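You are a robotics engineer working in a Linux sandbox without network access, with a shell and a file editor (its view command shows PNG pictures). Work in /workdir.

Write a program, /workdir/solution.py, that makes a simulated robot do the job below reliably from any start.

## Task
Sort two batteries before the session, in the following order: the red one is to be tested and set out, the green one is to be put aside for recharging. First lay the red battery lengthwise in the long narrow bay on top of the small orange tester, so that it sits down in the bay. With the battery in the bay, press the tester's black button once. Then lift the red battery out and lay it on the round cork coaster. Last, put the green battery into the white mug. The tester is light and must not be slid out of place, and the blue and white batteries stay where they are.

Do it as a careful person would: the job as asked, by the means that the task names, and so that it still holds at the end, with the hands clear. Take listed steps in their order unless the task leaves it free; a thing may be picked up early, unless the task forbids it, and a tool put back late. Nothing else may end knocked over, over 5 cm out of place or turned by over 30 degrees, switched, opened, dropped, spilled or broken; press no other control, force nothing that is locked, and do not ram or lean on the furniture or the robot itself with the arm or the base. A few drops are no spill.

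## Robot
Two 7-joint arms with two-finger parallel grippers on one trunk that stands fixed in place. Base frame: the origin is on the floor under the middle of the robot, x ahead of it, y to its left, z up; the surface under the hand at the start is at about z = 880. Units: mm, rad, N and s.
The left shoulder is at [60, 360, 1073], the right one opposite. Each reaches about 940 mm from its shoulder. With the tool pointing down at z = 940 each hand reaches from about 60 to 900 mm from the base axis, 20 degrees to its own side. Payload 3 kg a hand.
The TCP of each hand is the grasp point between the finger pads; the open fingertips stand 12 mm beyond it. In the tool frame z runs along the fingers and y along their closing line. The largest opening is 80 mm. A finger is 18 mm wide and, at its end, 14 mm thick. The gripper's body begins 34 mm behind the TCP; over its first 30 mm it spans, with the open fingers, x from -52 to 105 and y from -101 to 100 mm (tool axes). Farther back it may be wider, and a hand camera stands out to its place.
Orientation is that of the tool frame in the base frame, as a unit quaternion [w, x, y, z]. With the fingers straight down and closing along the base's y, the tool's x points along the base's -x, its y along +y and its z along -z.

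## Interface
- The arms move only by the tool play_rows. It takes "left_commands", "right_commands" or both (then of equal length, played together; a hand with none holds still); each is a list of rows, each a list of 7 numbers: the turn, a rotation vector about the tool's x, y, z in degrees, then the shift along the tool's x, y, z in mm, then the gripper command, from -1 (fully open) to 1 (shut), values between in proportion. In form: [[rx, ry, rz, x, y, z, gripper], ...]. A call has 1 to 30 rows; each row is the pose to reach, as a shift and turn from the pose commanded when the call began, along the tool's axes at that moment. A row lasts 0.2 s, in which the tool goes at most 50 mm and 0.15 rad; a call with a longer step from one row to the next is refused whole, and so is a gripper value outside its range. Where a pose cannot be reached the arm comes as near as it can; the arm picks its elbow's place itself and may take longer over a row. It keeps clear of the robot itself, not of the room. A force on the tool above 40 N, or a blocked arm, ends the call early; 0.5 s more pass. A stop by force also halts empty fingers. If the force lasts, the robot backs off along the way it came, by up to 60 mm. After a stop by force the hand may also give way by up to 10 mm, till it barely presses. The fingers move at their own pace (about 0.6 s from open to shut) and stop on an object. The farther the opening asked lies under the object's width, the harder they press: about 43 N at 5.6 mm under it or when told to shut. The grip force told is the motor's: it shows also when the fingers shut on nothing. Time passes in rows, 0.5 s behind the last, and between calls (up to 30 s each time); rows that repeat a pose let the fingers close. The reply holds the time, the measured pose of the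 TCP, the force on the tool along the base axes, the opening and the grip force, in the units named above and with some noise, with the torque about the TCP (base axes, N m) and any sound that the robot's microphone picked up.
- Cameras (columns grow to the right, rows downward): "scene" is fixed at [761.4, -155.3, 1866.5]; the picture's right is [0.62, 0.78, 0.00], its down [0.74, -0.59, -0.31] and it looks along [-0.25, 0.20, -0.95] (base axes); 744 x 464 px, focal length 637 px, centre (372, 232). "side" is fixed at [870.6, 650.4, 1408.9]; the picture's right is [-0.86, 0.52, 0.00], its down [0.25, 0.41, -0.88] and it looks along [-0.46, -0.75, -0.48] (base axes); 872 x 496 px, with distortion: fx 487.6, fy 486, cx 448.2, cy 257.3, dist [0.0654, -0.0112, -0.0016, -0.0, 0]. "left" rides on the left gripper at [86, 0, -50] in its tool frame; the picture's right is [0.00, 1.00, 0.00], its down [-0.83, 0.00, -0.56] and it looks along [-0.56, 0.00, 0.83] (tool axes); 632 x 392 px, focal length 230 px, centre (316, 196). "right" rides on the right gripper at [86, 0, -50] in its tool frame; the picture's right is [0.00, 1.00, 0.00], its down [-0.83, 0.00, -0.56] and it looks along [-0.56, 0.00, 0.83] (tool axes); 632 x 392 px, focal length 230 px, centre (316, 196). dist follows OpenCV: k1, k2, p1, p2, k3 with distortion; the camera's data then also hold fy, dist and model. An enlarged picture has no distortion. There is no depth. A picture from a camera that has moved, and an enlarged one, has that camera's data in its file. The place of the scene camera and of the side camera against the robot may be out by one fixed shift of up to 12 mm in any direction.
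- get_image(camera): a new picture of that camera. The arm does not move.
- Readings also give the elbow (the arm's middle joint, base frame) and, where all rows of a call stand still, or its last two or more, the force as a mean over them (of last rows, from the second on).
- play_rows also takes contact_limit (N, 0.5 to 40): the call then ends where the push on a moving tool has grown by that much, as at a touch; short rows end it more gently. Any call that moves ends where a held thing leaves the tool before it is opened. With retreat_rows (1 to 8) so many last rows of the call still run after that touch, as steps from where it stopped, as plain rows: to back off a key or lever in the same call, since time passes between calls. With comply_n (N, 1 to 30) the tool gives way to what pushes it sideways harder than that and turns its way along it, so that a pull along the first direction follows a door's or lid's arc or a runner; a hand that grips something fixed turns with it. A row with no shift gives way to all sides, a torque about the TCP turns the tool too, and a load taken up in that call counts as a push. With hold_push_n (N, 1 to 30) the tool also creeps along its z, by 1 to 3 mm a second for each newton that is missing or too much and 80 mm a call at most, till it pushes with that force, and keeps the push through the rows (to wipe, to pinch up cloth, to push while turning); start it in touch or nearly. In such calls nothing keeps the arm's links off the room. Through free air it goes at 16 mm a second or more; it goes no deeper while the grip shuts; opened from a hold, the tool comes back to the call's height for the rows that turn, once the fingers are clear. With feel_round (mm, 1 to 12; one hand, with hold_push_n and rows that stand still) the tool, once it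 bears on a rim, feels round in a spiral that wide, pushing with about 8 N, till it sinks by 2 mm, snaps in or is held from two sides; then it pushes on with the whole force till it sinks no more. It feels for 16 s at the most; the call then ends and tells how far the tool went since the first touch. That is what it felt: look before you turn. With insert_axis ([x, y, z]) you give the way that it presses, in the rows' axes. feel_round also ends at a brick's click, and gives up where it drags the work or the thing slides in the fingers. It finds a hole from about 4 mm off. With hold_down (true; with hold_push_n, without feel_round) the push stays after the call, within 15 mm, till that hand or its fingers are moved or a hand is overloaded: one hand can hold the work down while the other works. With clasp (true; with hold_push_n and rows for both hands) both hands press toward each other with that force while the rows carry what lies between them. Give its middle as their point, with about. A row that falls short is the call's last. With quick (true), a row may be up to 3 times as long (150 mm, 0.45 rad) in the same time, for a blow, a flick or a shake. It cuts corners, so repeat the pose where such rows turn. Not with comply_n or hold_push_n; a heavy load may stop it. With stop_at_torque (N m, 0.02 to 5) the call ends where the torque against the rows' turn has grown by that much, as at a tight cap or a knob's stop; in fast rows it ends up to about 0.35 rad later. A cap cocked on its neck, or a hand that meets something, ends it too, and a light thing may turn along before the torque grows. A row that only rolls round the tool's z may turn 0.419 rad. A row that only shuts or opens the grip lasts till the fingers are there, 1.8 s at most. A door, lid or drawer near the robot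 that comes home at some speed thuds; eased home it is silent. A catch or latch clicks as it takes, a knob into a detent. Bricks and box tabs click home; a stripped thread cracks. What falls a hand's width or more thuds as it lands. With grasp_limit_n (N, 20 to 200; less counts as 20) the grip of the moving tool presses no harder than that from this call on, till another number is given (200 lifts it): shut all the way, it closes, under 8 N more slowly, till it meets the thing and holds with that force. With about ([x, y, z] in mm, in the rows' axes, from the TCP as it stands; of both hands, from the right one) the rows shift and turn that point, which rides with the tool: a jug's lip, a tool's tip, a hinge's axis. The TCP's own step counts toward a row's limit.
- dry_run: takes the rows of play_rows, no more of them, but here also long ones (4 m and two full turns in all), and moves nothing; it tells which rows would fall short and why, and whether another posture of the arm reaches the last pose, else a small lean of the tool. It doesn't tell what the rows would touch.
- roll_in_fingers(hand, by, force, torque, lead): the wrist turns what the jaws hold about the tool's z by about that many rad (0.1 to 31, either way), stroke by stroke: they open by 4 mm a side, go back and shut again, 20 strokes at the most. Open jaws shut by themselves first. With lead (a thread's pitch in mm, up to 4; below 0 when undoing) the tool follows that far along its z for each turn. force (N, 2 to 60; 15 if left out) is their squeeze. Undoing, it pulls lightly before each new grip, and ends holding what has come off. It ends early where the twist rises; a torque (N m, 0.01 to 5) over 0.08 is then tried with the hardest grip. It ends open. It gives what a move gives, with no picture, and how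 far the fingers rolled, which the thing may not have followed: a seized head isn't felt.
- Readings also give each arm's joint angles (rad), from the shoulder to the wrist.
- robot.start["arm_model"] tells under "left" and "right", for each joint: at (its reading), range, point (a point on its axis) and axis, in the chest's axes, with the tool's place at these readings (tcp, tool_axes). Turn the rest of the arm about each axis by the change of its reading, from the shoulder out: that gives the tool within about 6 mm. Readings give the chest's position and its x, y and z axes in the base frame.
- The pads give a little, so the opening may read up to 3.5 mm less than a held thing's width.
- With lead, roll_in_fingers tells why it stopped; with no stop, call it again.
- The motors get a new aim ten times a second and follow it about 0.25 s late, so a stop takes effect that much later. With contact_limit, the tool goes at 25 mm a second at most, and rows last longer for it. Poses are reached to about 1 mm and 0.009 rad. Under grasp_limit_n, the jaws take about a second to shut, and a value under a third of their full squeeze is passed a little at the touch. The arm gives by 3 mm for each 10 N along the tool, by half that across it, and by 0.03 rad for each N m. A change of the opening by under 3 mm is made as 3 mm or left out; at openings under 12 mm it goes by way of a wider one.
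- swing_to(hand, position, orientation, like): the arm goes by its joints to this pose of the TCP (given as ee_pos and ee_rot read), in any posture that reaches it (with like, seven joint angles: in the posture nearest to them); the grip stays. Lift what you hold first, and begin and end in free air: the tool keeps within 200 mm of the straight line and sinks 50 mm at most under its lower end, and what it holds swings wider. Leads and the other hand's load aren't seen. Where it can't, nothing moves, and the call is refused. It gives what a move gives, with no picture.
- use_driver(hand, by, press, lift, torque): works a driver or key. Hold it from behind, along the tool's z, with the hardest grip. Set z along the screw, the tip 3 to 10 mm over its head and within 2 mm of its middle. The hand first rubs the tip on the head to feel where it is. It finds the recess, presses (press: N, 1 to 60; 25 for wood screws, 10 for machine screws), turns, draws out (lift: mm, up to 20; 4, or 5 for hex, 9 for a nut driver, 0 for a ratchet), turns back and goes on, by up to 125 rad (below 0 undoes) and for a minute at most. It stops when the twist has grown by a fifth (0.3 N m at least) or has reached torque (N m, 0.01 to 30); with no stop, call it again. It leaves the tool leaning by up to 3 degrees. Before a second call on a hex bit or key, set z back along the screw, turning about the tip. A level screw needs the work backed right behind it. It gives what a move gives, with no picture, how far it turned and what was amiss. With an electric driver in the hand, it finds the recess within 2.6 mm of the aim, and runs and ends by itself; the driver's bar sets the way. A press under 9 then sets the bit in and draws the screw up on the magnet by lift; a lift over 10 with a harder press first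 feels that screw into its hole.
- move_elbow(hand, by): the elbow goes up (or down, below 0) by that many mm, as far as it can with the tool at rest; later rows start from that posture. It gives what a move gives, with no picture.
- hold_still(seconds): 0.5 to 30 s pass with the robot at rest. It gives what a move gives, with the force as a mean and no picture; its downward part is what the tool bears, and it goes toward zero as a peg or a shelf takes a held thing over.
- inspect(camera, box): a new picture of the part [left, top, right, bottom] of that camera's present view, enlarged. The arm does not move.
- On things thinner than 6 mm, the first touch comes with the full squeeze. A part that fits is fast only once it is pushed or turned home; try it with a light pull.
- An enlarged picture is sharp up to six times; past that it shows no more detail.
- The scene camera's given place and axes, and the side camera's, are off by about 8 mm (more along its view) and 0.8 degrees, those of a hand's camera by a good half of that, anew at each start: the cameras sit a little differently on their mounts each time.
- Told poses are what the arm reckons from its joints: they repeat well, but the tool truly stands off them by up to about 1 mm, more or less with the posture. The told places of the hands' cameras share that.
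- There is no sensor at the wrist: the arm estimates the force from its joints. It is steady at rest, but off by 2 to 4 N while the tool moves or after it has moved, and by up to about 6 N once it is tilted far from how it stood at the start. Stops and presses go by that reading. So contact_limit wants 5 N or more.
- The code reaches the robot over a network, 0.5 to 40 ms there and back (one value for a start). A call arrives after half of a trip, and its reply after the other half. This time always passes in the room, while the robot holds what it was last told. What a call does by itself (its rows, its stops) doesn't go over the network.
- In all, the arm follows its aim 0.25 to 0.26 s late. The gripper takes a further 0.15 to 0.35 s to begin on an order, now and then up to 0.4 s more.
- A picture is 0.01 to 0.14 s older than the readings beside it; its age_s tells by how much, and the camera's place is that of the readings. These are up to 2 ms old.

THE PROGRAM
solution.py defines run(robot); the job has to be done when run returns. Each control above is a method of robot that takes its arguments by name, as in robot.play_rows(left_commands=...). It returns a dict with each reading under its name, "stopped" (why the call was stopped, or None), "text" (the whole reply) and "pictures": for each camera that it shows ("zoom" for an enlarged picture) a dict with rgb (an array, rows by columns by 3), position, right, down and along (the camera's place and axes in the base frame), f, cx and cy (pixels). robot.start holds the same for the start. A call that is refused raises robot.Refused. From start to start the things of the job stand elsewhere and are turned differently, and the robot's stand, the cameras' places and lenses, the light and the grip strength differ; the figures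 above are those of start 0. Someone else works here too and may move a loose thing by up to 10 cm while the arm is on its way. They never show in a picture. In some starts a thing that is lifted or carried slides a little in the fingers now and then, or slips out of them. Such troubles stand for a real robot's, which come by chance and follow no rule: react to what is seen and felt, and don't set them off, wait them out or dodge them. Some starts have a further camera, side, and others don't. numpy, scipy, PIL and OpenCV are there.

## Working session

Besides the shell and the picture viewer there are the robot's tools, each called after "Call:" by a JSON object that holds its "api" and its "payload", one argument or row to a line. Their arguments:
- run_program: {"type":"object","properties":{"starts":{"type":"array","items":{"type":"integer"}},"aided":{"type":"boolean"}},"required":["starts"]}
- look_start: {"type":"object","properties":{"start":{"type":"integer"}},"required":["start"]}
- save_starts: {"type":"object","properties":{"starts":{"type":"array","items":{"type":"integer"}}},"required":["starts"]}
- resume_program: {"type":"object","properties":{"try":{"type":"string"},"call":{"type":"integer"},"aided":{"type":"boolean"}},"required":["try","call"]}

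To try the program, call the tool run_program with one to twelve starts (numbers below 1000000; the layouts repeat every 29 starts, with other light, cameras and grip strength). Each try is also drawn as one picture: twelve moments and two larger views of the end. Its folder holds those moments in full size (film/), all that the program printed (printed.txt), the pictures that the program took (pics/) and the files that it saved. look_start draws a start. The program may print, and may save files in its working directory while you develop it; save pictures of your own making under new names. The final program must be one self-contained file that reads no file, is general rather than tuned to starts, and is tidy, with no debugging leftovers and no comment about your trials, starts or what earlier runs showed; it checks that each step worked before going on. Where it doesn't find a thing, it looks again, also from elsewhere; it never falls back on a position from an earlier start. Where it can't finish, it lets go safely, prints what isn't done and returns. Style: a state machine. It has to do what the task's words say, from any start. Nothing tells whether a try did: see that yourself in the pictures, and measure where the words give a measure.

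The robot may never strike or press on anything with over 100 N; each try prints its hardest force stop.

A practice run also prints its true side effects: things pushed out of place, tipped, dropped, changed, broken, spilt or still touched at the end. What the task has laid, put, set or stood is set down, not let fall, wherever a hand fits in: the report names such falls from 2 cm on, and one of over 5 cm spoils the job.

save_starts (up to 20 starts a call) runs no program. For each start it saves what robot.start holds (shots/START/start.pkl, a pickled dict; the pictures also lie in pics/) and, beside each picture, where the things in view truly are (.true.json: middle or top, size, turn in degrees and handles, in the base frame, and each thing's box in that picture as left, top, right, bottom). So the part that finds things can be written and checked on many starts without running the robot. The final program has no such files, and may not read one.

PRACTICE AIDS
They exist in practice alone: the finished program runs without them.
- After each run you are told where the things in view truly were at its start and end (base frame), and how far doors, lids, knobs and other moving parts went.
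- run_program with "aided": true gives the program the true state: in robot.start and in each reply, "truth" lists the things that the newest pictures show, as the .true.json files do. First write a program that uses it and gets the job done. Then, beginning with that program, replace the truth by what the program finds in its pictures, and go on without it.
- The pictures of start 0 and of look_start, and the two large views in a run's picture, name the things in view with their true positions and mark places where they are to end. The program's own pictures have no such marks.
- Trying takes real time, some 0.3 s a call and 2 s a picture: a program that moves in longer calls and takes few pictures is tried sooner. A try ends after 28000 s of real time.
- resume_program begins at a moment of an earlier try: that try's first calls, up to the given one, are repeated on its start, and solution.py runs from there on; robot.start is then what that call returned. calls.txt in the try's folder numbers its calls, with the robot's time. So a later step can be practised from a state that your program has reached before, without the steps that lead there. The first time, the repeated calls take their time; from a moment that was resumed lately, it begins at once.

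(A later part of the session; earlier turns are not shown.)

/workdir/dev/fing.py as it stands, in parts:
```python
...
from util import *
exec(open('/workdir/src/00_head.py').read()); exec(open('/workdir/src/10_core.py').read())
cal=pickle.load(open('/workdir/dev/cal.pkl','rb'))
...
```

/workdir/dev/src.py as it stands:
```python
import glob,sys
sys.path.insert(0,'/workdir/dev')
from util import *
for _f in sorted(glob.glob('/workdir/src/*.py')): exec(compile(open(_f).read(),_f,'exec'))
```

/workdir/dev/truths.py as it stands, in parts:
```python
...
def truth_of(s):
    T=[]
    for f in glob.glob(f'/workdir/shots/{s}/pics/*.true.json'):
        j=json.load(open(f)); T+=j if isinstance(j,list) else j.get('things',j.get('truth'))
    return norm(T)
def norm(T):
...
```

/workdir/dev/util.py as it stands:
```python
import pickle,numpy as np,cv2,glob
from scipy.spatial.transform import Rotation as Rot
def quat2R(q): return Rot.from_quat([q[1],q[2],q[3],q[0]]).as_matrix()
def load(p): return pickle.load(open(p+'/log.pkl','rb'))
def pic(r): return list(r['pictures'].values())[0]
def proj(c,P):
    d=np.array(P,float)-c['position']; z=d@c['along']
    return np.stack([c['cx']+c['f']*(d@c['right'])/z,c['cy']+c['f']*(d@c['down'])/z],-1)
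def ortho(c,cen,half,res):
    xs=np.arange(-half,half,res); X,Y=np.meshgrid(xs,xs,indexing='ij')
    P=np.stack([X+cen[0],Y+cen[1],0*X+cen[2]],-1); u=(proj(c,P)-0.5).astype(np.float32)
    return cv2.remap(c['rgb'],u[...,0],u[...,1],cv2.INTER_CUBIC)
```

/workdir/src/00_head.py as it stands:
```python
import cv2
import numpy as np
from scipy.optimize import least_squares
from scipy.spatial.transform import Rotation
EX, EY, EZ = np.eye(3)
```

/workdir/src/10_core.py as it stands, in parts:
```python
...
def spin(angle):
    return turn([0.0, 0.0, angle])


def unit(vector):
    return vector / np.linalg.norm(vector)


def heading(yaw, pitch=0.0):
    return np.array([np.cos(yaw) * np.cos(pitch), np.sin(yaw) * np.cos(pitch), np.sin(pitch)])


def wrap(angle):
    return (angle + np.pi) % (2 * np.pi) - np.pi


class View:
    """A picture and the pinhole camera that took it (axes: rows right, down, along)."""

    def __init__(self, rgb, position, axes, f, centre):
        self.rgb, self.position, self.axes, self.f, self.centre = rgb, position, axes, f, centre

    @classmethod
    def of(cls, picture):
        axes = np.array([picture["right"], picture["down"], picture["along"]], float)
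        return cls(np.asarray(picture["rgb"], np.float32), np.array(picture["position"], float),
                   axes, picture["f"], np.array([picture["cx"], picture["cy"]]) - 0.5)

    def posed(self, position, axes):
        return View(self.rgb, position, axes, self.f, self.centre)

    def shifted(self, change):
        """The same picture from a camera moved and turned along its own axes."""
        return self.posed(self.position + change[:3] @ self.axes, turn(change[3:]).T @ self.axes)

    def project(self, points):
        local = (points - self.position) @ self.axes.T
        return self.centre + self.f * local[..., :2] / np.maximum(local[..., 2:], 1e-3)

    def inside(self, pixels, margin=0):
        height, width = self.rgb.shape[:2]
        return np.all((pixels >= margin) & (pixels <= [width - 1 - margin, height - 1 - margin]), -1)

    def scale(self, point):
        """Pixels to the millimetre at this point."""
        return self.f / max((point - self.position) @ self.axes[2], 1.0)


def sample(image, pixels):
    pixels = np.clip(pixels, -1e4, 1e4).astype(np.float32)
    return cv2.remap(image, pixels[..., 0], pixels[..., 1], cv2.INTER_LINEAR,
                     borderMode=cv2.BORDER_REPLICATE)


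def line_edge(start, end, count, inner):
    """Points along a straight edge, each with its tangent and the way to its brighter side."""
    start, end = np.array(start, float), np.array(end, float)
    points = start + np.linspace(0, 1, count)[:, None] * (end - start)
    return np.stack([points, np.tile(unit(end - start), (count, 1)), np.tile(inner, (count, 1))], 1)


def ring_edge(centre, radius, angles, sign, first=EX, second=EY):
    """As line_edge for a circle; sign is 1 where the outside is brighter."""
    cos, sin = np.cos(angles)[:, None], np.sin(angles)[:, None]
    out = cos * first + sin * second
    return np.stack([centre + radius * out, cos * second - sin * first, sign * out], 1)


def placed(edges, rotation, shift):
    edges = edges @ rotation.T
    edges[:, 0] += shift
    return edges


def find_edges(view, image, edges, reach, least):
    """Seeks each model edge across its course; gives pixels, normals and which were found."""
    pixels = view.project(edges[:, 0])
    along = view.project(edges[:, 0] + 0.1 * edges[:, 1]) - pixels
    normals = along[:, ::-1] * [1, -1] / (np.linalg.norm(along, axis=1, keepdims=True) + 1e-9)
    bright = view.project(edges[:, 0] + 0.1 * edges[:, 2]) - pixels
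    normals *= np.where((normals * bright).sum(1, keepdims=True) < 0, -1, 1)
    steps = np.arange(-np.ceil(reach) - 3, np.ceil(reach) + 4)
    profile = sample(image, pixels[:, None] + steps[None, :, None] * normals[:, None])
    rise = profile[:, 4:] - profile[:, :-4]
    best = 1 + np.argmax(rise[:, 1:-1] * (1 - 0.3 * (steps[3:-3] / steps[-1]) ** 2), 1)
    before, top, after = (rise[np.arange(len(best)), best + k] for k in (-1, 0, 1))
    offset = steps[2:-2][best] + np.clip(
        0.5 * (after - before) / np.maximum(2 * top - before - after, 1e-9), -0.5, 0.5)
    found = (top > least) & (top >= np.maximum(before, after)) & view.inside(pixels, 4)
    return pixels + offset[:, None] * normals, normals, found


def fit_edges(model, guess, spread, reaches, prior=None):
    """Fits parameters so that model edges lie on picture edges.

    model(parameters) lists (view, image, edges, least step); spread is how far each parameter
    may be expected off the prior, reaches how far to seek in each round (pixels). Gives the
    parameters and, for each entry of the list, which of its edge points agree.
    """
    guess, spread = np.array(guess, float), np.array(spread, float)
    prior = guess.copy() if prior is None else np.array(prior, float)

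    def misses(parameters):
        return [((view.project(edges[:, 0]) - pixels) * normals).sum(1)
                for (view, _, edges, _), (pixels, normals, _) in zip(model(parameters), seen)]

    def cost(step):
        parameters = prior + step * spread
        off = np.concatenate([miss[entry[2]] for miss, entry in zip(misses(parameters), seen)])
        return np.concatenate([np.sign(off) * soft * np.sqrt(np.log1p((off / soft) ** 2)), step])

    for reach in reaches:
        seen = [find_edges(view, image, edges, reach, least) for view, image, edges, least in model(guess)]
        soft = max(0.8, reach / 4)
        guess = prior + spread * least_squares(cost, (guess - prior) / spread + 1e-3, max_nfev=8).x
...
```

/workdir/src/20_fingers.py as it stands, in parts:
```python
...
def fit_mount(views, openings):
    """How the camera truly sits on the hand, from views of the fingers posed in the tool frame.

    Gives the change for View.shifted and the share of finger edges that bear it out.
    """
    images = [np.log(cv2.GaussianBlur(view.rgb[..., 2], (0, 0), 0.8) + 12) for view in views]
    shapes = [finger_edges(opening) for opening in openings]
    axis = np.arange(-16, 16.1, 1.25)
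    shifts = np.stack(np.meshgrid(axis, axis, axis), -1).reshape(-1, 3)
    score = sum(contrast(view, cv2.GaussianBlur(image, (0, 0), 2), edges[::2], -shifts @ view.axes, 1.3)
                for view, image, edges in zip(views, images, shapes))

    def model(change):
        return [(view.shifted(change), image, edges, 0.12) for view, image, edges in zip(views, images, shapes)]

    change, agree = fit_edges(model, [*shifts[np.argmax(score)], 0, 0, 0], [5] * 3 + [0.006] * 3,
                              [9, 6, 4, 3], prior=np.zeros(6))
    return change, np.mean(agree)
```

View /workdir/dev/m.png

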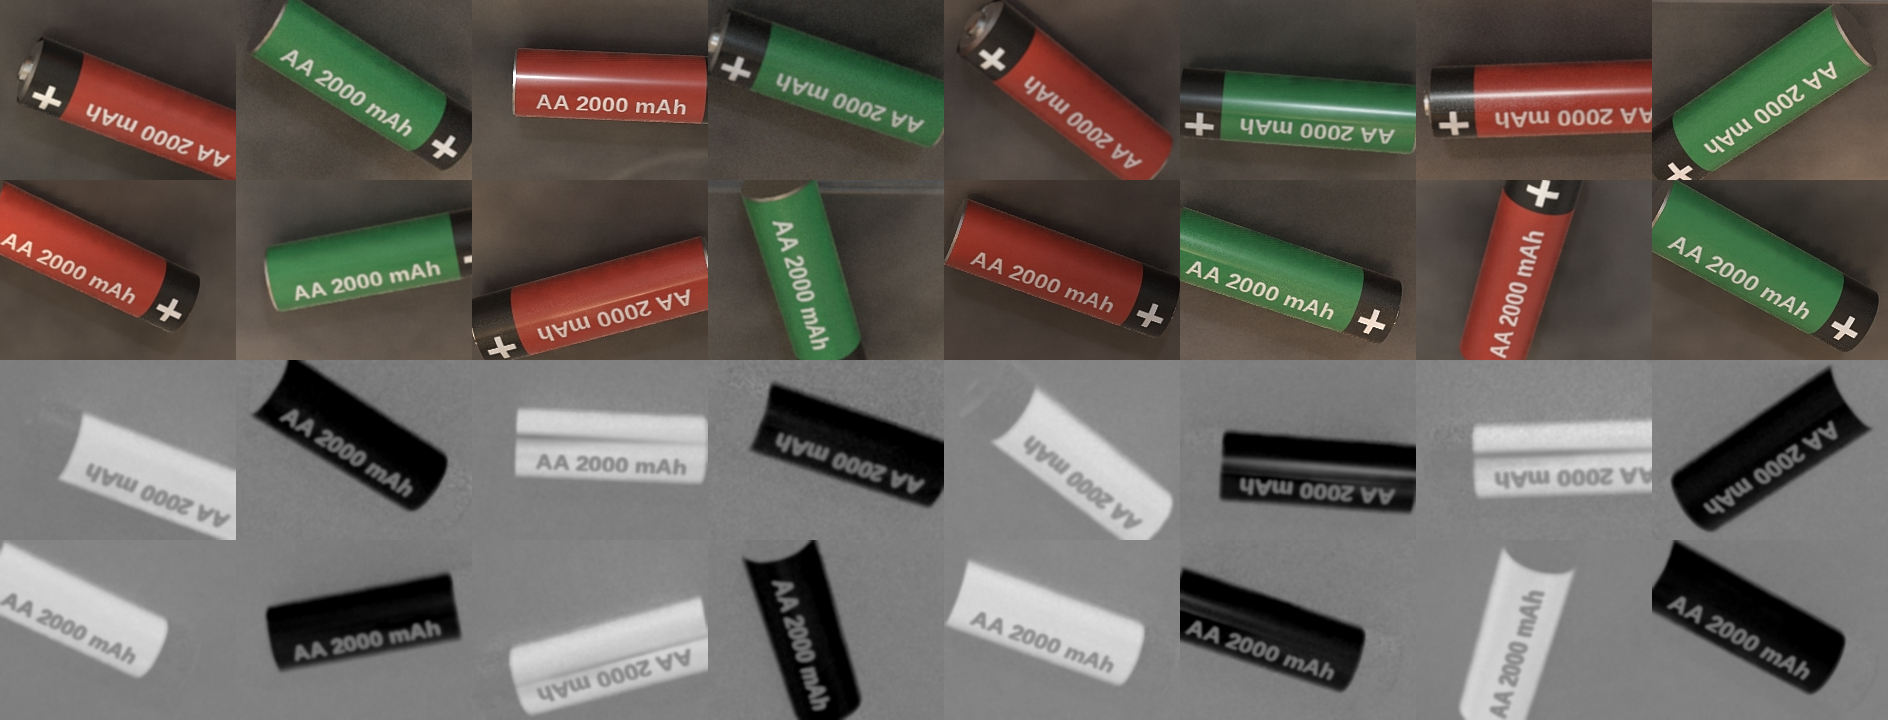

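```bash
cd /workdir
cat > src/05_const.py <<'E'


# ---------------------------------------------------------------- the things (mm)

TABLE = 880.0                          # first guess of the top; measured at the tester
RADIUS, LENGTH = 7.0, 50.0             # battery
SLEEVE = (-24.6, 13.4)                 # its coloured part, from the middle towards the plus end
TESTER = np.array([37.5, 50.0, 24.0])  # half sides and height; its frame is on top, x towards "+"
BAY = np.array([0.0, 30.0, -8.0])      # middle of the bay's floor in that frame
BUTTON = np.array([-16.0, -16.0, 4.0])
COASTER_RADIUS, COASTER_HEIGHT = 50.0, 6.0
MUG_OUTER, MUG_INNER, MUG_HEIGHT, MUG_HANDLE = 39.0, 35.0, 95.0, 78.0
HEIGHT = {"red": RADIUS, "green": RADIUS, "tester": TESTER[2], "coaster": COASTER_HEIGHT, "mug": MUG_HEIGHT}
# log(R/G) and log(G/B), less those of the table
TINT = {"red": (0.58, 0.05), "green": (-0.54, 0.27), "tester": (0.40, 0.42), "coaster": (0.18, 0.33)}
E
cat > src/30_coarse.py <<'E'


# ---------------------------------------------------------------- rough search in a view from above

CELL = 2.0


def blurred(image, sigma):
    return cv2.GaussianBlur(image, (0, 0), sigma)


def colours(rgb):
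    """Two log colour ratios and the log brightness."""
    red, green, blue = np.moveaxis(np.log(rgb + 8), -1, 0)
    return np.stack([red - green, green - blue, (red + green + blue) / 3], -1)


def flattened(view, middle, half):
    """The picture laid on the level plane through middle: grid points, colours, what is in sight."""
    x, y = np.meshgrid(*(np.arange(-side, side + 1, CELL) for side in half), indexing="ij")
    points = middle + np.stack([x, y, 0 * x], -1)
    pixels = view.project(points)
    smooth = blurred(view.rgb, np.clip(0.3 * CELL * view.scale(middle), 0.3, 4))
    return points, colours(sample(smooth, pixels)), view.shows(pixels)


def likeness(colour, tint):
    """1 where the colour, taken against the table's, has this tint, down to 0."""
    tint = np.array(tint) / np.dot(tint, tint)
    along, across = colour[..., :2] @ tint, colour[..., :2] @ [tint[1], -tint[0]]
    return np.clip((along - 1.5 * abs(across) - 0.1) / 0.45, 0, 1).astype(np.float32)


def stencil(kind, yaw):
    """Weights: positive where the thing shows its tint, negative where that must be missing."""
    reach = {"tester": 76, "coaster": 66}.get(kind, 36)
    x, y = np.meshgrid(*[np.arange(-reach, reach + 1, CELL)] * 2, indexing="ij")
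    u, v = x * np.cos(yaw) + y * np.sin(yaw), y * np.cos(yaw) - x * np.sin(yaw)

    def box(half_u, half_v, at_u=0, at_v=0):
        return (abs(u - at_u) <= half_u) & (abs(v - at_v) <= half_v)

    if kind == "tester":
        holes = box(9, 26, 16, -16) | box(7, 12, *BUTTON[:2])
        parts = [(1, box(34, 47) & ~holes & ~box(27, 9, *BAY[:2])), (-0.5, holes),
                 (-0.5, box(50, 62) & ~box(39, 52))]
    elif kind == "coaster":
        out = np.hypot(x, y)
        parts = [(1, out < 47), (-1.5, (out > 53) & (out < 66))]
    else:
        parts = [(1, box(18, 6)), (-2, box(31, 19) & ~box(23, 11))]
    return sum(weight * part / part.sum() for weight, part in parts).astype(np.float32)


def rim_score(colour, sight):
    """How well each cell is the middle of a bright, untinted ring of the mug's size."""
    light = colour[..., 2]
    plain = np.clip(2 - np.linalg.norm(colour[..., :2], axis=-1) / 0.15, 0, 1) * sight
    grid = np.stack(np.meshgrid(*map(np.arange, light.shape[::-1])), -1)
    score = 0
    for angle in np.linspace(0, 2 * np.pi, 32, endpoint=False):
        inner, rim, outer = (grid + radius / CELL * heading(angle)[:2] for radius in (31.5, 37, 43))
        rise = sum(np.clip((sample(light, rim) - sample(light, side)) / 0.1, -1, 1) for side in (inner, outer))
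        score = score + rise * sample(plain, rim) / 64
    return score


def candidates(view, table_colour, kind, middle, half):
    """The likeliest places of a thing at the height of middle, as (score, place, yaw), best first."""
    points, colour, sight = flattened(view, middle, half)
    colour = colour - table_colour
    if kind == "mug":
        yaws, scores = [0.0], rim_score(colour, sight)[None]
    else:
        yaws = {"tester": np.radians(np.arange(0, 360, 7.5)), "coaster": [0.0]}.get(
            kind, np.radians(np.arange(0, 180, 7.5)))
        like = likeness(colour, TINT[kind]) * sight
        scores = np.array([cv2.filter2D(like, -1, stencil(kind, yaw), borderType=cv2.BORDER_CONSTANT)
                           for yaw in yaws])
    best, found = scores.max(0), []
    while len(found) < 3 and best.max() > 0.3:
        cell = np.unravel_index(np.argmax(best), best.shape)
        found.append((best[cell], points[cell], yaws[np.argmax(scores[:, cell[0], cell[1]])]))
        best[np.linalg.norm(points - points[cell], axis=-1) < 40] = 0
    return found
E
python - <<'E'
s=open('/workdir/src/10_core.py').read()
s=s.replace('''    """A picture and the pinhole camera that took it (axes: rows right, down, along)."""

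    def __init__(self, rgb, position, axes, f, centre):
        self.rgb, self.position, self.axes, self.f, self.centre = rgb, position, axes, f, centre
''','''    """A picture and the pinhole camera that took it (axes: rows right, down, along)."""

    def __init__(self, rgb, position, axes, f, centre):
        self.rgb, self.position, self.axes, self.f, self.centre = rgb, position, axes, f, centre
        self.hidden = []  # convex outlines (pixels) of what stands in the way
''')
s=s.replace('''    def inside(self, pixels, margin=0):
        height, width = self.rgb.shape[:2]
        return np.all((pixels >= margin) & (pixels <= [width - 1 - margin, height - 1 - margin]), -1)
''','''    def inside(self, pixels, margin=0):
        height, width = self.rgb.shape[:2]
        return np.all((pixels >= margin) & (pixels <= [width - 1 - margin, height - 1 - margin]), -1)

    def hide(self, corners):
        self.hidden.append(cv2.convexHull(np.clip(self.project(corners), -1e4, 1e4).astype(np.int32)))

    def shows(self, pixels):
        free = np.ones(self.rgb.shape[:2], np.float32)
        for outline in self.hidden:
            cv2.fillConvexPoly(free, outline, 0)
        return self.inside(pixels, 4) & (sample(free, pixels) > 0.5).reshape(pixels.shape[:-1])
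''')
s=s.replace('''    pixels = np.clip(pixels, -1e4, 1e4).astype(np.float32)
''','''    pixels = np.clip(pixels, -1e4, 1e4).astype(np.float32)
''')
s=s.replace("& view.inside(pixels, 4)","& view.shows(pixels)")
open('/workdir/src/10_core.py','w').write(s)
E
cat > dev/t_coarse.py <<'E'
from src import *
from truths import *
from multiprocessing import Pool
cv2.setNumThreads(1)
def one(s):
    st=pickle.load(open(f'/workdir/shots/{s}/start.pkl','rb')); T=truth_of(s); out=[]
    for c in ('scene','left','right'):
        v=View.of(st['pictures'][c]); mid=np.array([700,0,880.])
        _,col,sight=flattened(v,mid,(200,600)); tab=np.median(col[sight],0)
        for k,(p,a) in T.items():
            C=candidates(v,tab,k,mid+HEIGHT[k]*EZ,(280,700))
            vis=v.inside(v.project(p+np.array([[1,0,0],[-1,0,0],[0,1,0],[0,-1,0]])*(20 if k in('red','green') else 45))).all()
            good=[i for i,x in enumerate(C) if np.linalg.norm((x[1]-p)[:2])<40]
            wrong=max([x[0] for i,x in enumerate(C) if i not in good],default=0)
            dy=wrap((C[good[0]][2]-a)*(1 if k=='tester' else 2)) if good else 0
            out.append((s,c,k,vis,C[good[0]][0] if good else 0,wrong,dy,[x[1][:2] for i,x in enumerate(C) if i not in good][:1]))
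    return out
import os; print(os.cpu_count())
R=sum(Pool().map(one,range(40)),[])
for k in HEIGHT:
    r=[x for x in R if x[2]==k and x[3]]
    print(k,len(r),'true',np.percentile([x[4] for x in r],[0,5,25,50]).round(2),'wrong',np.percentile([x[5] for x in R if x[2]==k],[50,90,100]).round(2),'yaw',np.percentile([abs(x[6]) for x in r],[50,90,100]).round(2))
    for x in r:
        if x[4]<x[5]+0.1: print('    ',x[0],x[1],round(float(x[4]),2),round(float(x[5]),2),x[7])
E
cd dev && time python t_coarse.py
```

```text
2
red 118 true [0.57 0.67 0.82 0.88] wrong [0.6  0.69 0.73] yaw [0.09 0.17 0.42]
     1 left 0.67 0.63 [array([ 904., -172.])]
     8 left 0.74 0.71 [array([ 960., -230.])]
     8 right 0.73 0.65 [array([ 954., -200.])]
     10 right 0.76 0.69 [array([ 950., -140.])]
     12 left 0.73 0.67 [array([ 898., -268.])]
     13 right 0.61 0.63 [array([ 898., -186.])]
     22 right 0.64 0.57 [array([ 956., -242.])]
     23 right 0.74 0.67 [array([ 888., -198.])]
     26 right 0.63 0.62 [array([ 896., -146.])]
     29 right 0.74 0.68 [array([ 956., -134.])]
     30 left 0.75 0.68 [array([ 904., -168.])]
     31 left 0.63 0.68 [array([ 898., -238.])]
     37 right 0.69 0.7 [array([ 960., -184.])]
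     39 right 0.75 0.73 [array([ 962., -128.])]
green 113 true [0.73 0.86 0.91 0.94] wrong [0.   0.38 0.51] yaw [0.07 0.17 0.26]
tester 120 true [0.68 0.78 0.81 0.84] wrong [0.4  0.44 0.47] yaw [0. 0. 0.]
coaster 103 true [0.76 0.86 0.93 0.98] wrong [0.5  0.57 0.83] yaw [0. 0. 0.]
     8 left 0.88 0.83 [array([ 944., -654.])]
     37 right 0.79 0.78 [array([ 920., -656.])]
mug 96 true [0.75 0.82 0.94 0.97] wrong [0.38 0.43 0.5 ] yaw [1.75 2.93 3.07]
real	1m48.046s
user	3m23.543s
sys	0m3.328s
```

```bash
cd /workdir && python - <<'E'
s=open('/workdir/src/10_core.py').read()
old=s[s.index("def find_edges"):]
new='''def find_edges(view, image, edges, reach, least):
    """Seeks each model edge across its course; gives pixels, normals and which were found."""
    pixels = view.project(edges[:, 0])
    along = view.project(edges[:, 0] + 0.1 * edges[:, 1]) - pixels
    normals = along[:, ::-1] * [1, -1] / (np.linalg.norm(along, axis=1, keepdims=True) + 1e-9)
    bright = view.project(edges[:, 0] + 0.1 * edges[:, 2]) - pixels
    normals *= np.where((normals * bright).sum(1, keepdims=True) < 0, -1, 1)
    steps = np.arange(-np.ceil(reach) - 3, np.ceil(reach) + 4)
    profile = sample(image, pixels[:, None] + steps[None, :, None] * normals[:, None])
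    rise = profile[:, 4:] - profile[:, :-4]
    best = 1 + np.argmax(rise[:, 1:-1] * (1 - 0.3 * (steps[3:-3] / steps[-1]) ** 2), 1)
    before, top, after = (rise[np.arange(len(best)), best + k] for k in (-1, 0, 1))
    offset = steps[2:-2][best] + np.clip(
        0.5 * (after - before) / np.maximum(2 * top - before - after, 1e-9), -0.5, 0.5)
    found = (top > least) & (top >= np.maximum(before, after)) & view.shows(pixels)
    return pixels + offset[:, None] * normals, normals, found


def fit_edges(model, guess, spread, reaches, prior=None, slack=1.8):
    """Fits parameters so that model edges lie on picture edges.

    model(parameters) lists (view, image, edges, least step); spread is how far each parameter
    may be expected off the prior, reaches how far to seek in each round (pixels). Gives the
    parameters and, for each edge point, 1 if it agrees within slack, 0 if not, nan if out of sight.
    """
    guess, spread = np.array(guess, float), np.array(spread, float)
    prior = guess.copy() if prior is None else np.array(prior, float)

    def misses(parameters):
        pixels = np.concatenate([view.project(edges[:, 0]) for view, _, edges, _ in model(parameters)])
        return ((pixels - seen) * normals).sum(1)

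    def cost(step):
        off = misses(prior + step * spread)[found]
        return np.concatenate([np.sign(off) * soft * np.sqrt(np.log1p((off / soft) ** 2)), step])

    for reach in reaches:
        seen, normals, found = map(np.concatenate, zip(*(
            find_edges(view, image, edges, reach, least) for view, image, edges, least in model(guess))))
        soft = max(0.8, reach / 4)
        guess = prior + spread * least_squares(cost, (guess - prior) / spread + 1e-3, max_nfev=8).x
    sight = np.concatenate([view.shows(view.project(edges[:, 0])) for view, _, edges, _ in model(guess)])
    return guess, np.where(sight, found & (abs(misses(guess)) < slack), np.nan)


def share(agree):
    """The share of the edge points in sight that agree; 0 where hardly any are in sight."""
    return np.nansum(agree) / max(np.isfinite(agree).sum(), 0.35 * len(agree))
'''
open('/workdir/src/10_core.py','w').write(s.replace(old,new))
s=open('/workdir/src/20_fingers.py').read()
s=s.replace("return change, np.mean(agree)","return change, share(agree)")
open('/workdir/src/20_fingers.py','w').write(s)
s=open('/workdir/src/00_head.py').read()
s='from dataclasses import dataclass, replace\nfrom itertools import product\n\n'+s.replace("EX, EY","\nEX, EY")+"\n\n"
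open('/workdir/src/00_head.py','w').write(s)
E
cat > src/40_fine.py <<'E'


# ---------------------------------------------------------------- exact fits in an enlarged view

@dataclass
class Thing:
    """centre: of a battery's body, else of the top. yaw, pitch: towards "+" or the mug's handle."""
    kind: str
    centre: np.ndarray
    yaw: float = 0.0
    pitch: float = 0.0
    quality: float = 0.0

    @property
    def axis(self):
        return heading(self.yaw, self.pitch)

    def point(self, local):
        return self.centre + spin(self.yaw) @ local

    def local(self, points):
        return (points - self.centre) @ spin(self.yaw)

    def at_height(self, height, eye):
        """The thing moved along the line of sight to this height."""
        return replace(self, centre=eye + (self.centre - eye) * (height - eye[2]) / (self.centre[2] - eye[2]))


def reaches(view, point, millimetres):
    return [max(3.0, reach * view.scale(point)) for reach in millimetres]


def sleeve_edges(centre, axis, eye):
    """The outline of a battery's coloured part as seen from the eye: two sides, then two ends."""
    towards = eye - centre - (eye - centre) @ axis * axis
    lean = min(RADIUS / np.linalg.norm(towards), 0.9)
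    towards = unit(towards)
    side = np.cross(axis, towards)
    edges = []
    for sign in (1, -1):
        out = lean * towards + sign * np.sqrt(1 - lean ** 2) * side
        start, end = (centre + RADIUS * out + at * axis for at in (SLEEVE[0] + 2, SLEEVE[1] - 2))
        edges.append(line_edge(start, end, 16, -out))
    for at, sign in zip(SLEEVE, (1, -1)):
        arc = ring_edge(centre + at * axis, RADIUS, np.linspace(-0.9, 0.9, 8), 0, towards, side)
        arc[:, 2] = sign * axis
        edges.append(arc)
    return np.concatenate(edges)


def sleeve_image(view, kind, point):
    """Bright on the battery's colour, dark on grey, orange and cork; its lettering is closed up."""
    colour = colours(blurred(view.rgb, 1.0))
    size = 2 * int(0.9 * view.scale(point)) + 1
    image = (colour[..., 0] - colour[..., 1]) * (1 if kind == "red" else -1)
    return cv2.morphologyEx(image, cv2.MORPH_CLOSE, cv2.getStructuringElement(cv2.MORPH_ELLIPSE, (size, size)))


def fit_sleeve(view, guess, spread, sought=(6, 4, 2, 1, 0.7)):
    image = sleeve_image(view, guess.kind, guess.centre)

    def model(p):
        return [(view, image, sleeve_edges(p[:3], heading(*p[3:]), view.position), 0.08)]

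    p, agree = fit_edges(model, [*guess.centre, guess.yaw, guess.pitch], spread,
                         reaches(view, guess.centre, sought), slack=max(1.8, 0.6 * view.scale(guess.centre)))
    return Thing(guess.kind, p[:3], p[3], p[4], min(share(agree[:32]), 0.2 + share(agree[32:])))


def cap_darkness(view, battery):
    """How much darker the place of the black cap is than the sleeve."""
    towards = view.position - battery.centre
    towards = unit(towards - towards @ battery.axis * battery.axis)
    round_it = ring_edge(np.zeros(3), RADIUS, np.linspace(-1, 1, 9), 0, towards, np.cross(battery.axis, towards))
    cap, sleeve = (np.percentile(colours(sample(view.rgb, view.project(
        battery.centre + round_it[:, 0] + np.linspace(*span, 9)[:, None, None] * battery.axis)))[..., 2], 40)
        for span in ((SLEEVE[1] + 1.5, 22), (SLEEVE[0] + 2, SLEEVE[1] - 2)))
    return sleeve - cap


def fit_battery(view, guess):
    """guess stands at the middle of the coloured part; the black cap tells the plus end."""
    middle = np.mean(SLEEVE)
    one = fit_sleeve(view, replace(guess, centre=guess.centre - middle * guess.axis), [10, 10, 8, 0.3, 0.005])
    other = replace(one, centre=one.centre + 2 * middle * one.axis, yaw=wrap(one.yaw + np.pi), pitch=-one.pitch)
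    return max(one, other, key=lambda battery: cap_darkness(view, battery))


# The tester's four screws and its display, in its own frame.
TESTER_EDGES = np.concatenate(
    [ring_edge(np.array([x, y, 0.24]), 2.08, np.linspace(0, 2 * np.pi, 12, endpoint=False), -1)
     for x in (31.33, -31.33) for y in (43.84, -43.84)]
    + [line_edge([6, -41, 0.27], [6, 9, 0.27], 14, EX), line_edge([26, -41, 0.27], [26, 9, 0.27], 14, -EX),
       line_edge([8, -43, 0.27], [24, -43, 0.27], 8, EY), line_edge([8, 11, 0.27], [24, 11, 0.27], 8, -EY)])


def fit_tester(view, guess):
    red, green, _ = np.moveaxis(blurred(view.rgb, 0.8), -1, 0)
    image = (green - red) / (red + green + 10)

    def model(p):
        return [(view, image, placed(TESTER_EDGES, spin(p[3]), p[:3]), 0.03)]

    p, agree = fit_edges(model, [*guess.centre, guess.yaw], [10, 10, 8, 0.2],
                         reaches(view, guess.centre, (6, 4, 2.5, 1.5, 1)))
    return Thing("tester", p[:3], p[3], quality=share(agree))


def fit_coaster(view, guess):
    colour = colours(blurred(view.rgb, max(1.0, 0.6 * view.scale(guess.centre))))
    image = colour[..., 0] + colour[..., 1]
    ring = ring_edge(np.zeros(3), COASTER_RADIUS, np.linspace(0, 2 * np.pi, 60, endpoint=False), -1)
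    ring[ring[:, 0] @ (view.position - guess.centre) > COASTER_RADIUS ** 2, 0, 2] = -COASTER_HEIGHT

    def model(p):
        return [(view, image, placed(ring, np.eye(3), p), 0.06)]

    p, agree = fit_edges(model, guess.centre, [10, 10, 5], reaches(view, guess.centre, (8, 4, 2)),
                         slack=max(1.8, 1.2 * view.scale(guess.centre)))
    return Thing("coaster", p, quality=share(agree))


def fit_mug(view, guess):
    """By the inner edge of its rim, and by the outer edge where no wall shows beyond it."""
    image = colours(blurred(view.rgb, max(1.0, 0.4 * view.scale(guess.centre))))[..., 2]
    angles = np.linspace(0, 2 * np.pi, 60, endpoint=False)
    outer = ring_edge(-0.5 * EZ, MUG_OUTER, angles, -1)
    rim = np.concatenate([ring_edge(-0.5 * EZ, MUG_INNER, angles, 1),
                          outer[outer[:, 0] @ (view.position - guess.centre) < MUG_OUTER ** 2]])

    def model(p):
        return [(view, image, placed(rim, np.eye(3), p), 0.04)]

    p, agree = fit_edges(model, guess.centre, [10, 10, 5], reaches(view, guess.centre, (4, 2.5, 1.5, 1.5)),
                         slack=max(1.8, 0.8 * view.scale(guess.centre)))
    return Thing("mug", p, quality=share(agree))


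FIT = {"red": fit_battery, "green": fit_battery, "tester": fit_tester, "coaster": fit_coaster, "mug": fit_mug}
E
cat > dev/logs.py <<'E'
from src import *
from truths import *
MA=np.array([[0,1,0],[-.8269,0,-.5624],[-.5624,0,.8269]])
def mounts(log):
    out={}
    for h in ('left','right'):
        rs=[r for t,r in log if t=='fingers' and r['hand']==h]
        P=np.mean([quat2R(r['state'][h+'_ee_rot']).T@(pic(r)['position']-r['state'][h+'_ee_pos']) for t,r in log if r.get('hand')==h],0)
        q,sc=fit_mount([View.of(pic(r)).posed(P,MA) for r in rs[::2]],[r['state'][h+'_width'] for r in rs[::2]])
        v=View.of(pic([r for t,r in log if t=='survey' and r['hand']==h][0]))
        _,col,sight=flattened(v,np.array([700,0,880.]),(200,600))
        out[h]=(q,np.median(col[sight],0))
    return out
E
cat > dev/t_fine.py <<'E'
from logs import *
import time
R={}
for s in (1,2,3,4,5,8,9,13):
    log=load(f'/workdir/runs/006_start{s}'); M=mounts(log); T0=truth_of(s)
    for t,r in log:
        if t not in('bat','tester','coaster','mugz'): continue
        h=r['hand']; k={'bat':'red' if h=='left' else 'green','mugz':'mug'}.get(t,t)
        T={**T0,**norm(r['truth'])}; p,a=T[k]
        v=View.of(pic(r)).shifted(M[h][0])
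        C=candidates(v,M[h][1],k,np.r_[p[:2]+7,880+HEIGHT[k]],(100,100))
        if not C: print(s,k,'none'); continue
        f=FIT[k](v,Thing(k,C[0][1],C[0][2])); g=f.at_height(880+HEIGHT[k],v.position)
        row=[C[0][0],f.quality,f.centre[2]-880-HEIGHT[k],*(g.centre-p)[:2],np.degrees(wrap(f.yaw-a)) if k not in('mug','coaster') else 0,cap_darkness(v,f) if t=='bat' else 0]
        R.setdefault(k,[]).append(row)
        if k!='tester' or f.quality<.7: print(s,k,np.round(row,2))
for k in R: print(k,np.mean(R[k],0).round(2),np.std(R[k],0).round(2),np.min(R[k],0).round(2))
E
cd dev && time python t_fine.py
```

```text
1 red [ 0.9   0.97  6.37 -0.33 -0.59 -0.07  0.47]
1 coaster [ 1.    0.93  0.22 -0.71  0.68  0.    0.  ]
1 green [0.91 0.88 5.76 0.38 0.51 0.48 0.53]
1 mug [ 0.97  0.89  5.17 -0.16 -0.37  0.    0.  ]
1 mug [ 0.94  0.93  2.62 -0.22 -0.09  0.    0.  ]
2 red [ 0.71  0.91  6.61 -0.    1.55 -0.28  0.48]
2 coaster [ 1.    0.95  1.3  -0.81  0.66  0.    0.  ]
2 green [ 0.92  0.91  4.7  -1.81 -0.66  0.44  0.43]
2 mug [ 0.99  0.91  4.62 -2.27 -0.42  0.    0.  ]
2 mug [ 0.97  0.91  2.07 24.3  26.04  0.    0.  ]
3 red [ 0.8   0.91  6.82 -0.79 -1.46  0.34  0.49]
3 coaster [ 1.    0.92  0.94 -0.42  0.26  0.    0.  ]
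3 green [ 0.72  0.91  5.87  1.38 -0.67  0.19  0.46]
3 mug [ 0.99  0.93  5.88  2.03 -0.22  0.    0.  ]
3 mug [ 0.92  0.83  3.55  2.38 -0.26  0.    0.  ]
4 red [ 0.62  0.97  5.02 -0.7  -0.94  0.28  0.39]
4 coaster [ 1.    0.98  0.85 -1.04  0.31  0.    0.  ]
4 green [ 0.9   0.94  5.81  0.98 -1.23 -0.39  0.53]
4 mug [ 0.95  0.89  5.27  0.23 -1.6   0.    0.  ]
4 mug [ 0.89  0.85  2.77 -0.16 -1.64  0.    0.  ]
5 red [ 0.93  0.97  6.73  0.99  1.75 -0.33  0.62]
5 coaster [1.   0.97 1.05 0.14 0.76 0.   0.  ]
5 green [ 0.95  1.    6.1  -0.69  1.37 -0.65  0.52]
5 mug [ 0.98  0.89  4.53 -1.62 -0.59  0.    0.  ]
5 mug [ 0.98  0.88  2.54 -1.4  -0.67  0.    0.  ]
8 red [ 0.93  0.94  5.09 -0.14 -1.72  0.12  0.41]
8 coaster [ 1.    0.93 -0.25 -0.5  -0.32  0.    0.  ]
8 green [ 0.84  0.94  5.03  0.67 -0.32  0.43  0.52]
8 mug [ 0.96  0.9   4.46  0.   -0.96  0.    0.  ]
8 mug [ 0.77  0.84  1.52 -0.24 -1.36  0.    0.  ]
9 red [0.95 1.   6.07 0.32 1.23 0.64 0.61]
9 coaster [ 1.    1.   -0.35 -0.6   0.56  0.    0.  ]
9 green [ 0.96  0.84  6.55  2.04  1.31 -0.05  0.37]
9 mug [ 0.97  0.94  6.13  2.39 -0.06  0.    0.  ]
9 mug [0.85 0.94 3.51 2.22 0.39 0.   0.  ]
13 red [ 0.81  1.    6.7  -1.03 -0.04 -0.29  0.54]
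13 coaster [1.   0.97 0.66 0.26 0.23 0.   0.  ]
13 green [0.94 0.94 5.63 1.24 0.52 0.12 0.6 ]
13 mug [ 0.94  0.93  5.03 -0.34  0.34  0.    0.  ]
13 mug [ 0.94  0.9   2.66 -0.51  0.84  0.    0.  ]
tester [ 0.89  0.99 -0.02 -0.08  0.11  0.03  0.  ] [0.05 0.01 0.42 0.62 0.7  0.09 0.  ] [ 0.74  0.97 -1.05 -1.88 -1.98 -0.17  0.  ]
red [ 0.83  0.96  6.18 -0.21 -0.03  0.05  0.5 ] [0.11 0.03 0.68 0.62 1.29 0.33 0.08] [ 0.62  0.91  5.02 -1.03 -1.72 -0.33  0.39]
coaster [ 1.    0.96  0.55 -0.46  0.39  0.    0.  ] [0.   0.03 0.57 0.42 0.33 0.   0.  ] [ 1.    0.92 -0.35 -1.04 -0.32  0.    0.  ]
green [0.89 0.92 5.68 0.52 0.1  0.07 0.49] [0.08 0.04 0.54 1.16 0.9  0.39 0.07] [ 0.72  0.84  4.7  -1.81 -1.23 -0.65  0.37]
mug [0.94 0.9  3.9  1.66 1.21 0.   0.  ] [0.06 0.03 1.38 6.   6.45 0.   0.  ] [ 0.77  0.83  1.52 -2.27 -1.64  0.    0.  ]
real	0m16.220s
user	0m15.584s
sys	0m0.933s
```

```bash
cd /workdir && cat > dev/t_geo.py <<'E'
from logs import *
B=[];Mg=[]
for s in (1,2,3,4,5,8,9,13):
    log=load(f'/workdir/runs/006_start{s}'); M=mounts(log); T0=truth_of(s)
    for t,r in log:
        if t not in('bat','mugz'): continue
        h=r['hand']; k={'bat':'red' if h=='left' else 'green','mugz':'mug'}.get(t,t)
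        T={**T0,**norm(r['truth'])}; p,a=T[k]
        v=View.of(pic(r)).shifted(M[h][0])
        C=candidates(v,M[h][1],k,np.r_[p[:2]+7,880+HEIGHT[k]],(100,100))
        f=FIT[k](v,Thing(k,C[0][1],C[0][2])); g=f.at_height(880+HEIGHT[k],v.position)
        if t=='bat':
            im=sleeve_image(v,k,g.centre); E=sleeve_edges(g.centre,g.axis,v.position); px,n,fo=find_edges(v,im,E,8,.08)
            u=v.project(E[:,0]); per=((v.project(E[:,0]+E[:,2])-u)*n).sum(1); d=-((px-u)*n).sum(1)/per
            B.append([np.median(d[:32]),np.median(d[32:40]),np.median(d[40:]),(g.centre-p)@g.axis,(g.centre-p)@np.cross(EZ,g.axis)])
        elif np.linalg.norm(g.centre-p)<8:
            im=colours(blurred(v.rgb,max(1,.4*v.scale(p))))[...,2]; A=np.linspace(0,6.283,60,endpoint=False); row=[]
            for rad,sg in((35,1),(39,-1)):
                E=ring_edge(g.centre-.5*EZ,rad,A,sg); E=E[(E[:,0]-g.centre)@(v.position-g.centre)<39**2] if sg<0 else E
                px,n,fo=find_edges(v,im,E,8,.04); u=v.project(E[:,0]); per=((v.project(E[:,0]+E[:,2])-u)*n).sum(1); d=((px-u)*n).sum(1)/per*sg
                row.append(rad+np.median(d[fo]))
            Mg.append(row+[(g.centre-p)@heading(a)])
print(np.mean(B,0).round(2),np.std(B,0).round(2)); print(np.round(B,2)[:,3]); print(np.mean(Mg,0).round(2),np.std(Mg,0).round(2))
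E
cd dev && time python t_geo.py
```

```text
[ 0.1   0.93  0.58  1.23 -0.17] [0.07 0.15 0.1  0.47 0.7 ]
[0.67 0.64 1.54 1.25 1.61 0.55 0.91 1.57 2.02 1.48 1.6  0.57 1.26 1.98
 0.99 1.11]
[35.82 40.17  1.33] [0.21 0.19 0.83]
real	0m8.815s
user	0m8.330s
sys	0m0.950s
```

```bash
cd /workdir && sed -i 's/SLEEVE = (-24.6, 13.4) /SLEEVE = (-24.3, 15.2) /; s/= 39.0, 35.0, 95.0, 78.0/= 40.1, 35.8, 95.0, 77.0/' src/05_const.py && sed -i 's/(31.5, 37, 43)/(32, 38, 44)/' src/30_coarse.py && sed -i 's/-19\*np/-17.7*np/' dev/truths.py && cat > dev/t_h.py <<'E'
from logs import *
V=[]
for s in (1,2,3,4,5,8,9,13):
    log=load(f'/workdir/runs/006_start{s}'); M=mounts(log); T0=truth_of(s)
    for t,r in log:
        if t!='mugz': continue
        p,a=T0['mug']; v=View.of(pic(r)).shifted(M['right'][0])
        C=candidates(v,M['right'][1],'mug',p,(100,100))
        g=fit_mug(v,Thing('mug',C[0][1])).at_height(975,v.position)
        if np.linalg.norm(g.centre-p)<8:
            ring=ring_edge(g.centre,42,np.linspace(0,6.283,24),0)[:,0]; v.hide(np.r_[ring,ring-95*EZ])
            V.append((v,colours(blurred(v.rgb,1.0)),g,a))
def score(v,im,g,a,m,step=1.5):
    r0,reach,zc,hh,tube=m
    t=np.linspace(-1.3,1.3,21)[:,None]
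    P=g.centre+(r0+reach*np.cos(t))*heading(a)+(zc-95+hh*np.sin(t))*EZ
    T=-reach*np.sin(t)*heading(a)+hh*np.cos(t)*EZ
    n=np.cross(T,P-v.position); n/=np.linalg.norm(n,axis=1,keepdims=True)
    n=np.stack([n,-n]); ui=v.project(P+(tube-step)*n); uo=v.project(P+(tube+step)*n)
    d=np.linalg.norm((sample(im,ui)-sample(im,uo))*[2,2,1],axis=-1)
    return ((np.minimum(d/0.15,1)*2-1)*(v.shows(ui)&v.shows(uo))).sum()
from scipy.optimize import differential_evolution
o=differential_evolution(lambda m:-sum(score(*x,m,.8) for x in V),[(35,52),(15,38),(40,62),(20,36),(4,8)],maxiter=15,popsize=8,seed=0,polish=False)
print(o.x.round(1),o.fun)
A=np.radians(np.arange(0,360,5))
for v,im,g,a in V:
    S=np.array([score(v,im,g,x,o.x) for x in A]); d=np.degrees(wrap(A-a)); print(d[S.argmax()].round(),S.max().round(1),S[abs(d)>25].max().round(1))
E
cd dev && time python t_h.py
```

```text
[46.  24.4 53.8 29.5  6.7] -297.84189649108305
0.0 20.7 -2.8
0.0 10.0 6.3
0.0 38.3 22.7
0.0 14.8 10.8
50.0 7.0 7.0
-2.0 23.0 -6.5
-2.0 19.3 0.0
2.0 22.1 -1.7
2.0 22.4 3.9
2.0 11.3 -2.7
-2.0 5.5 -7.3
3.0 1.9 0.0
2.0 24.2 12.5
12.0 13.9 5.2
real	0m9.012s
user	0m8.652s
sys	0m0.795s
```

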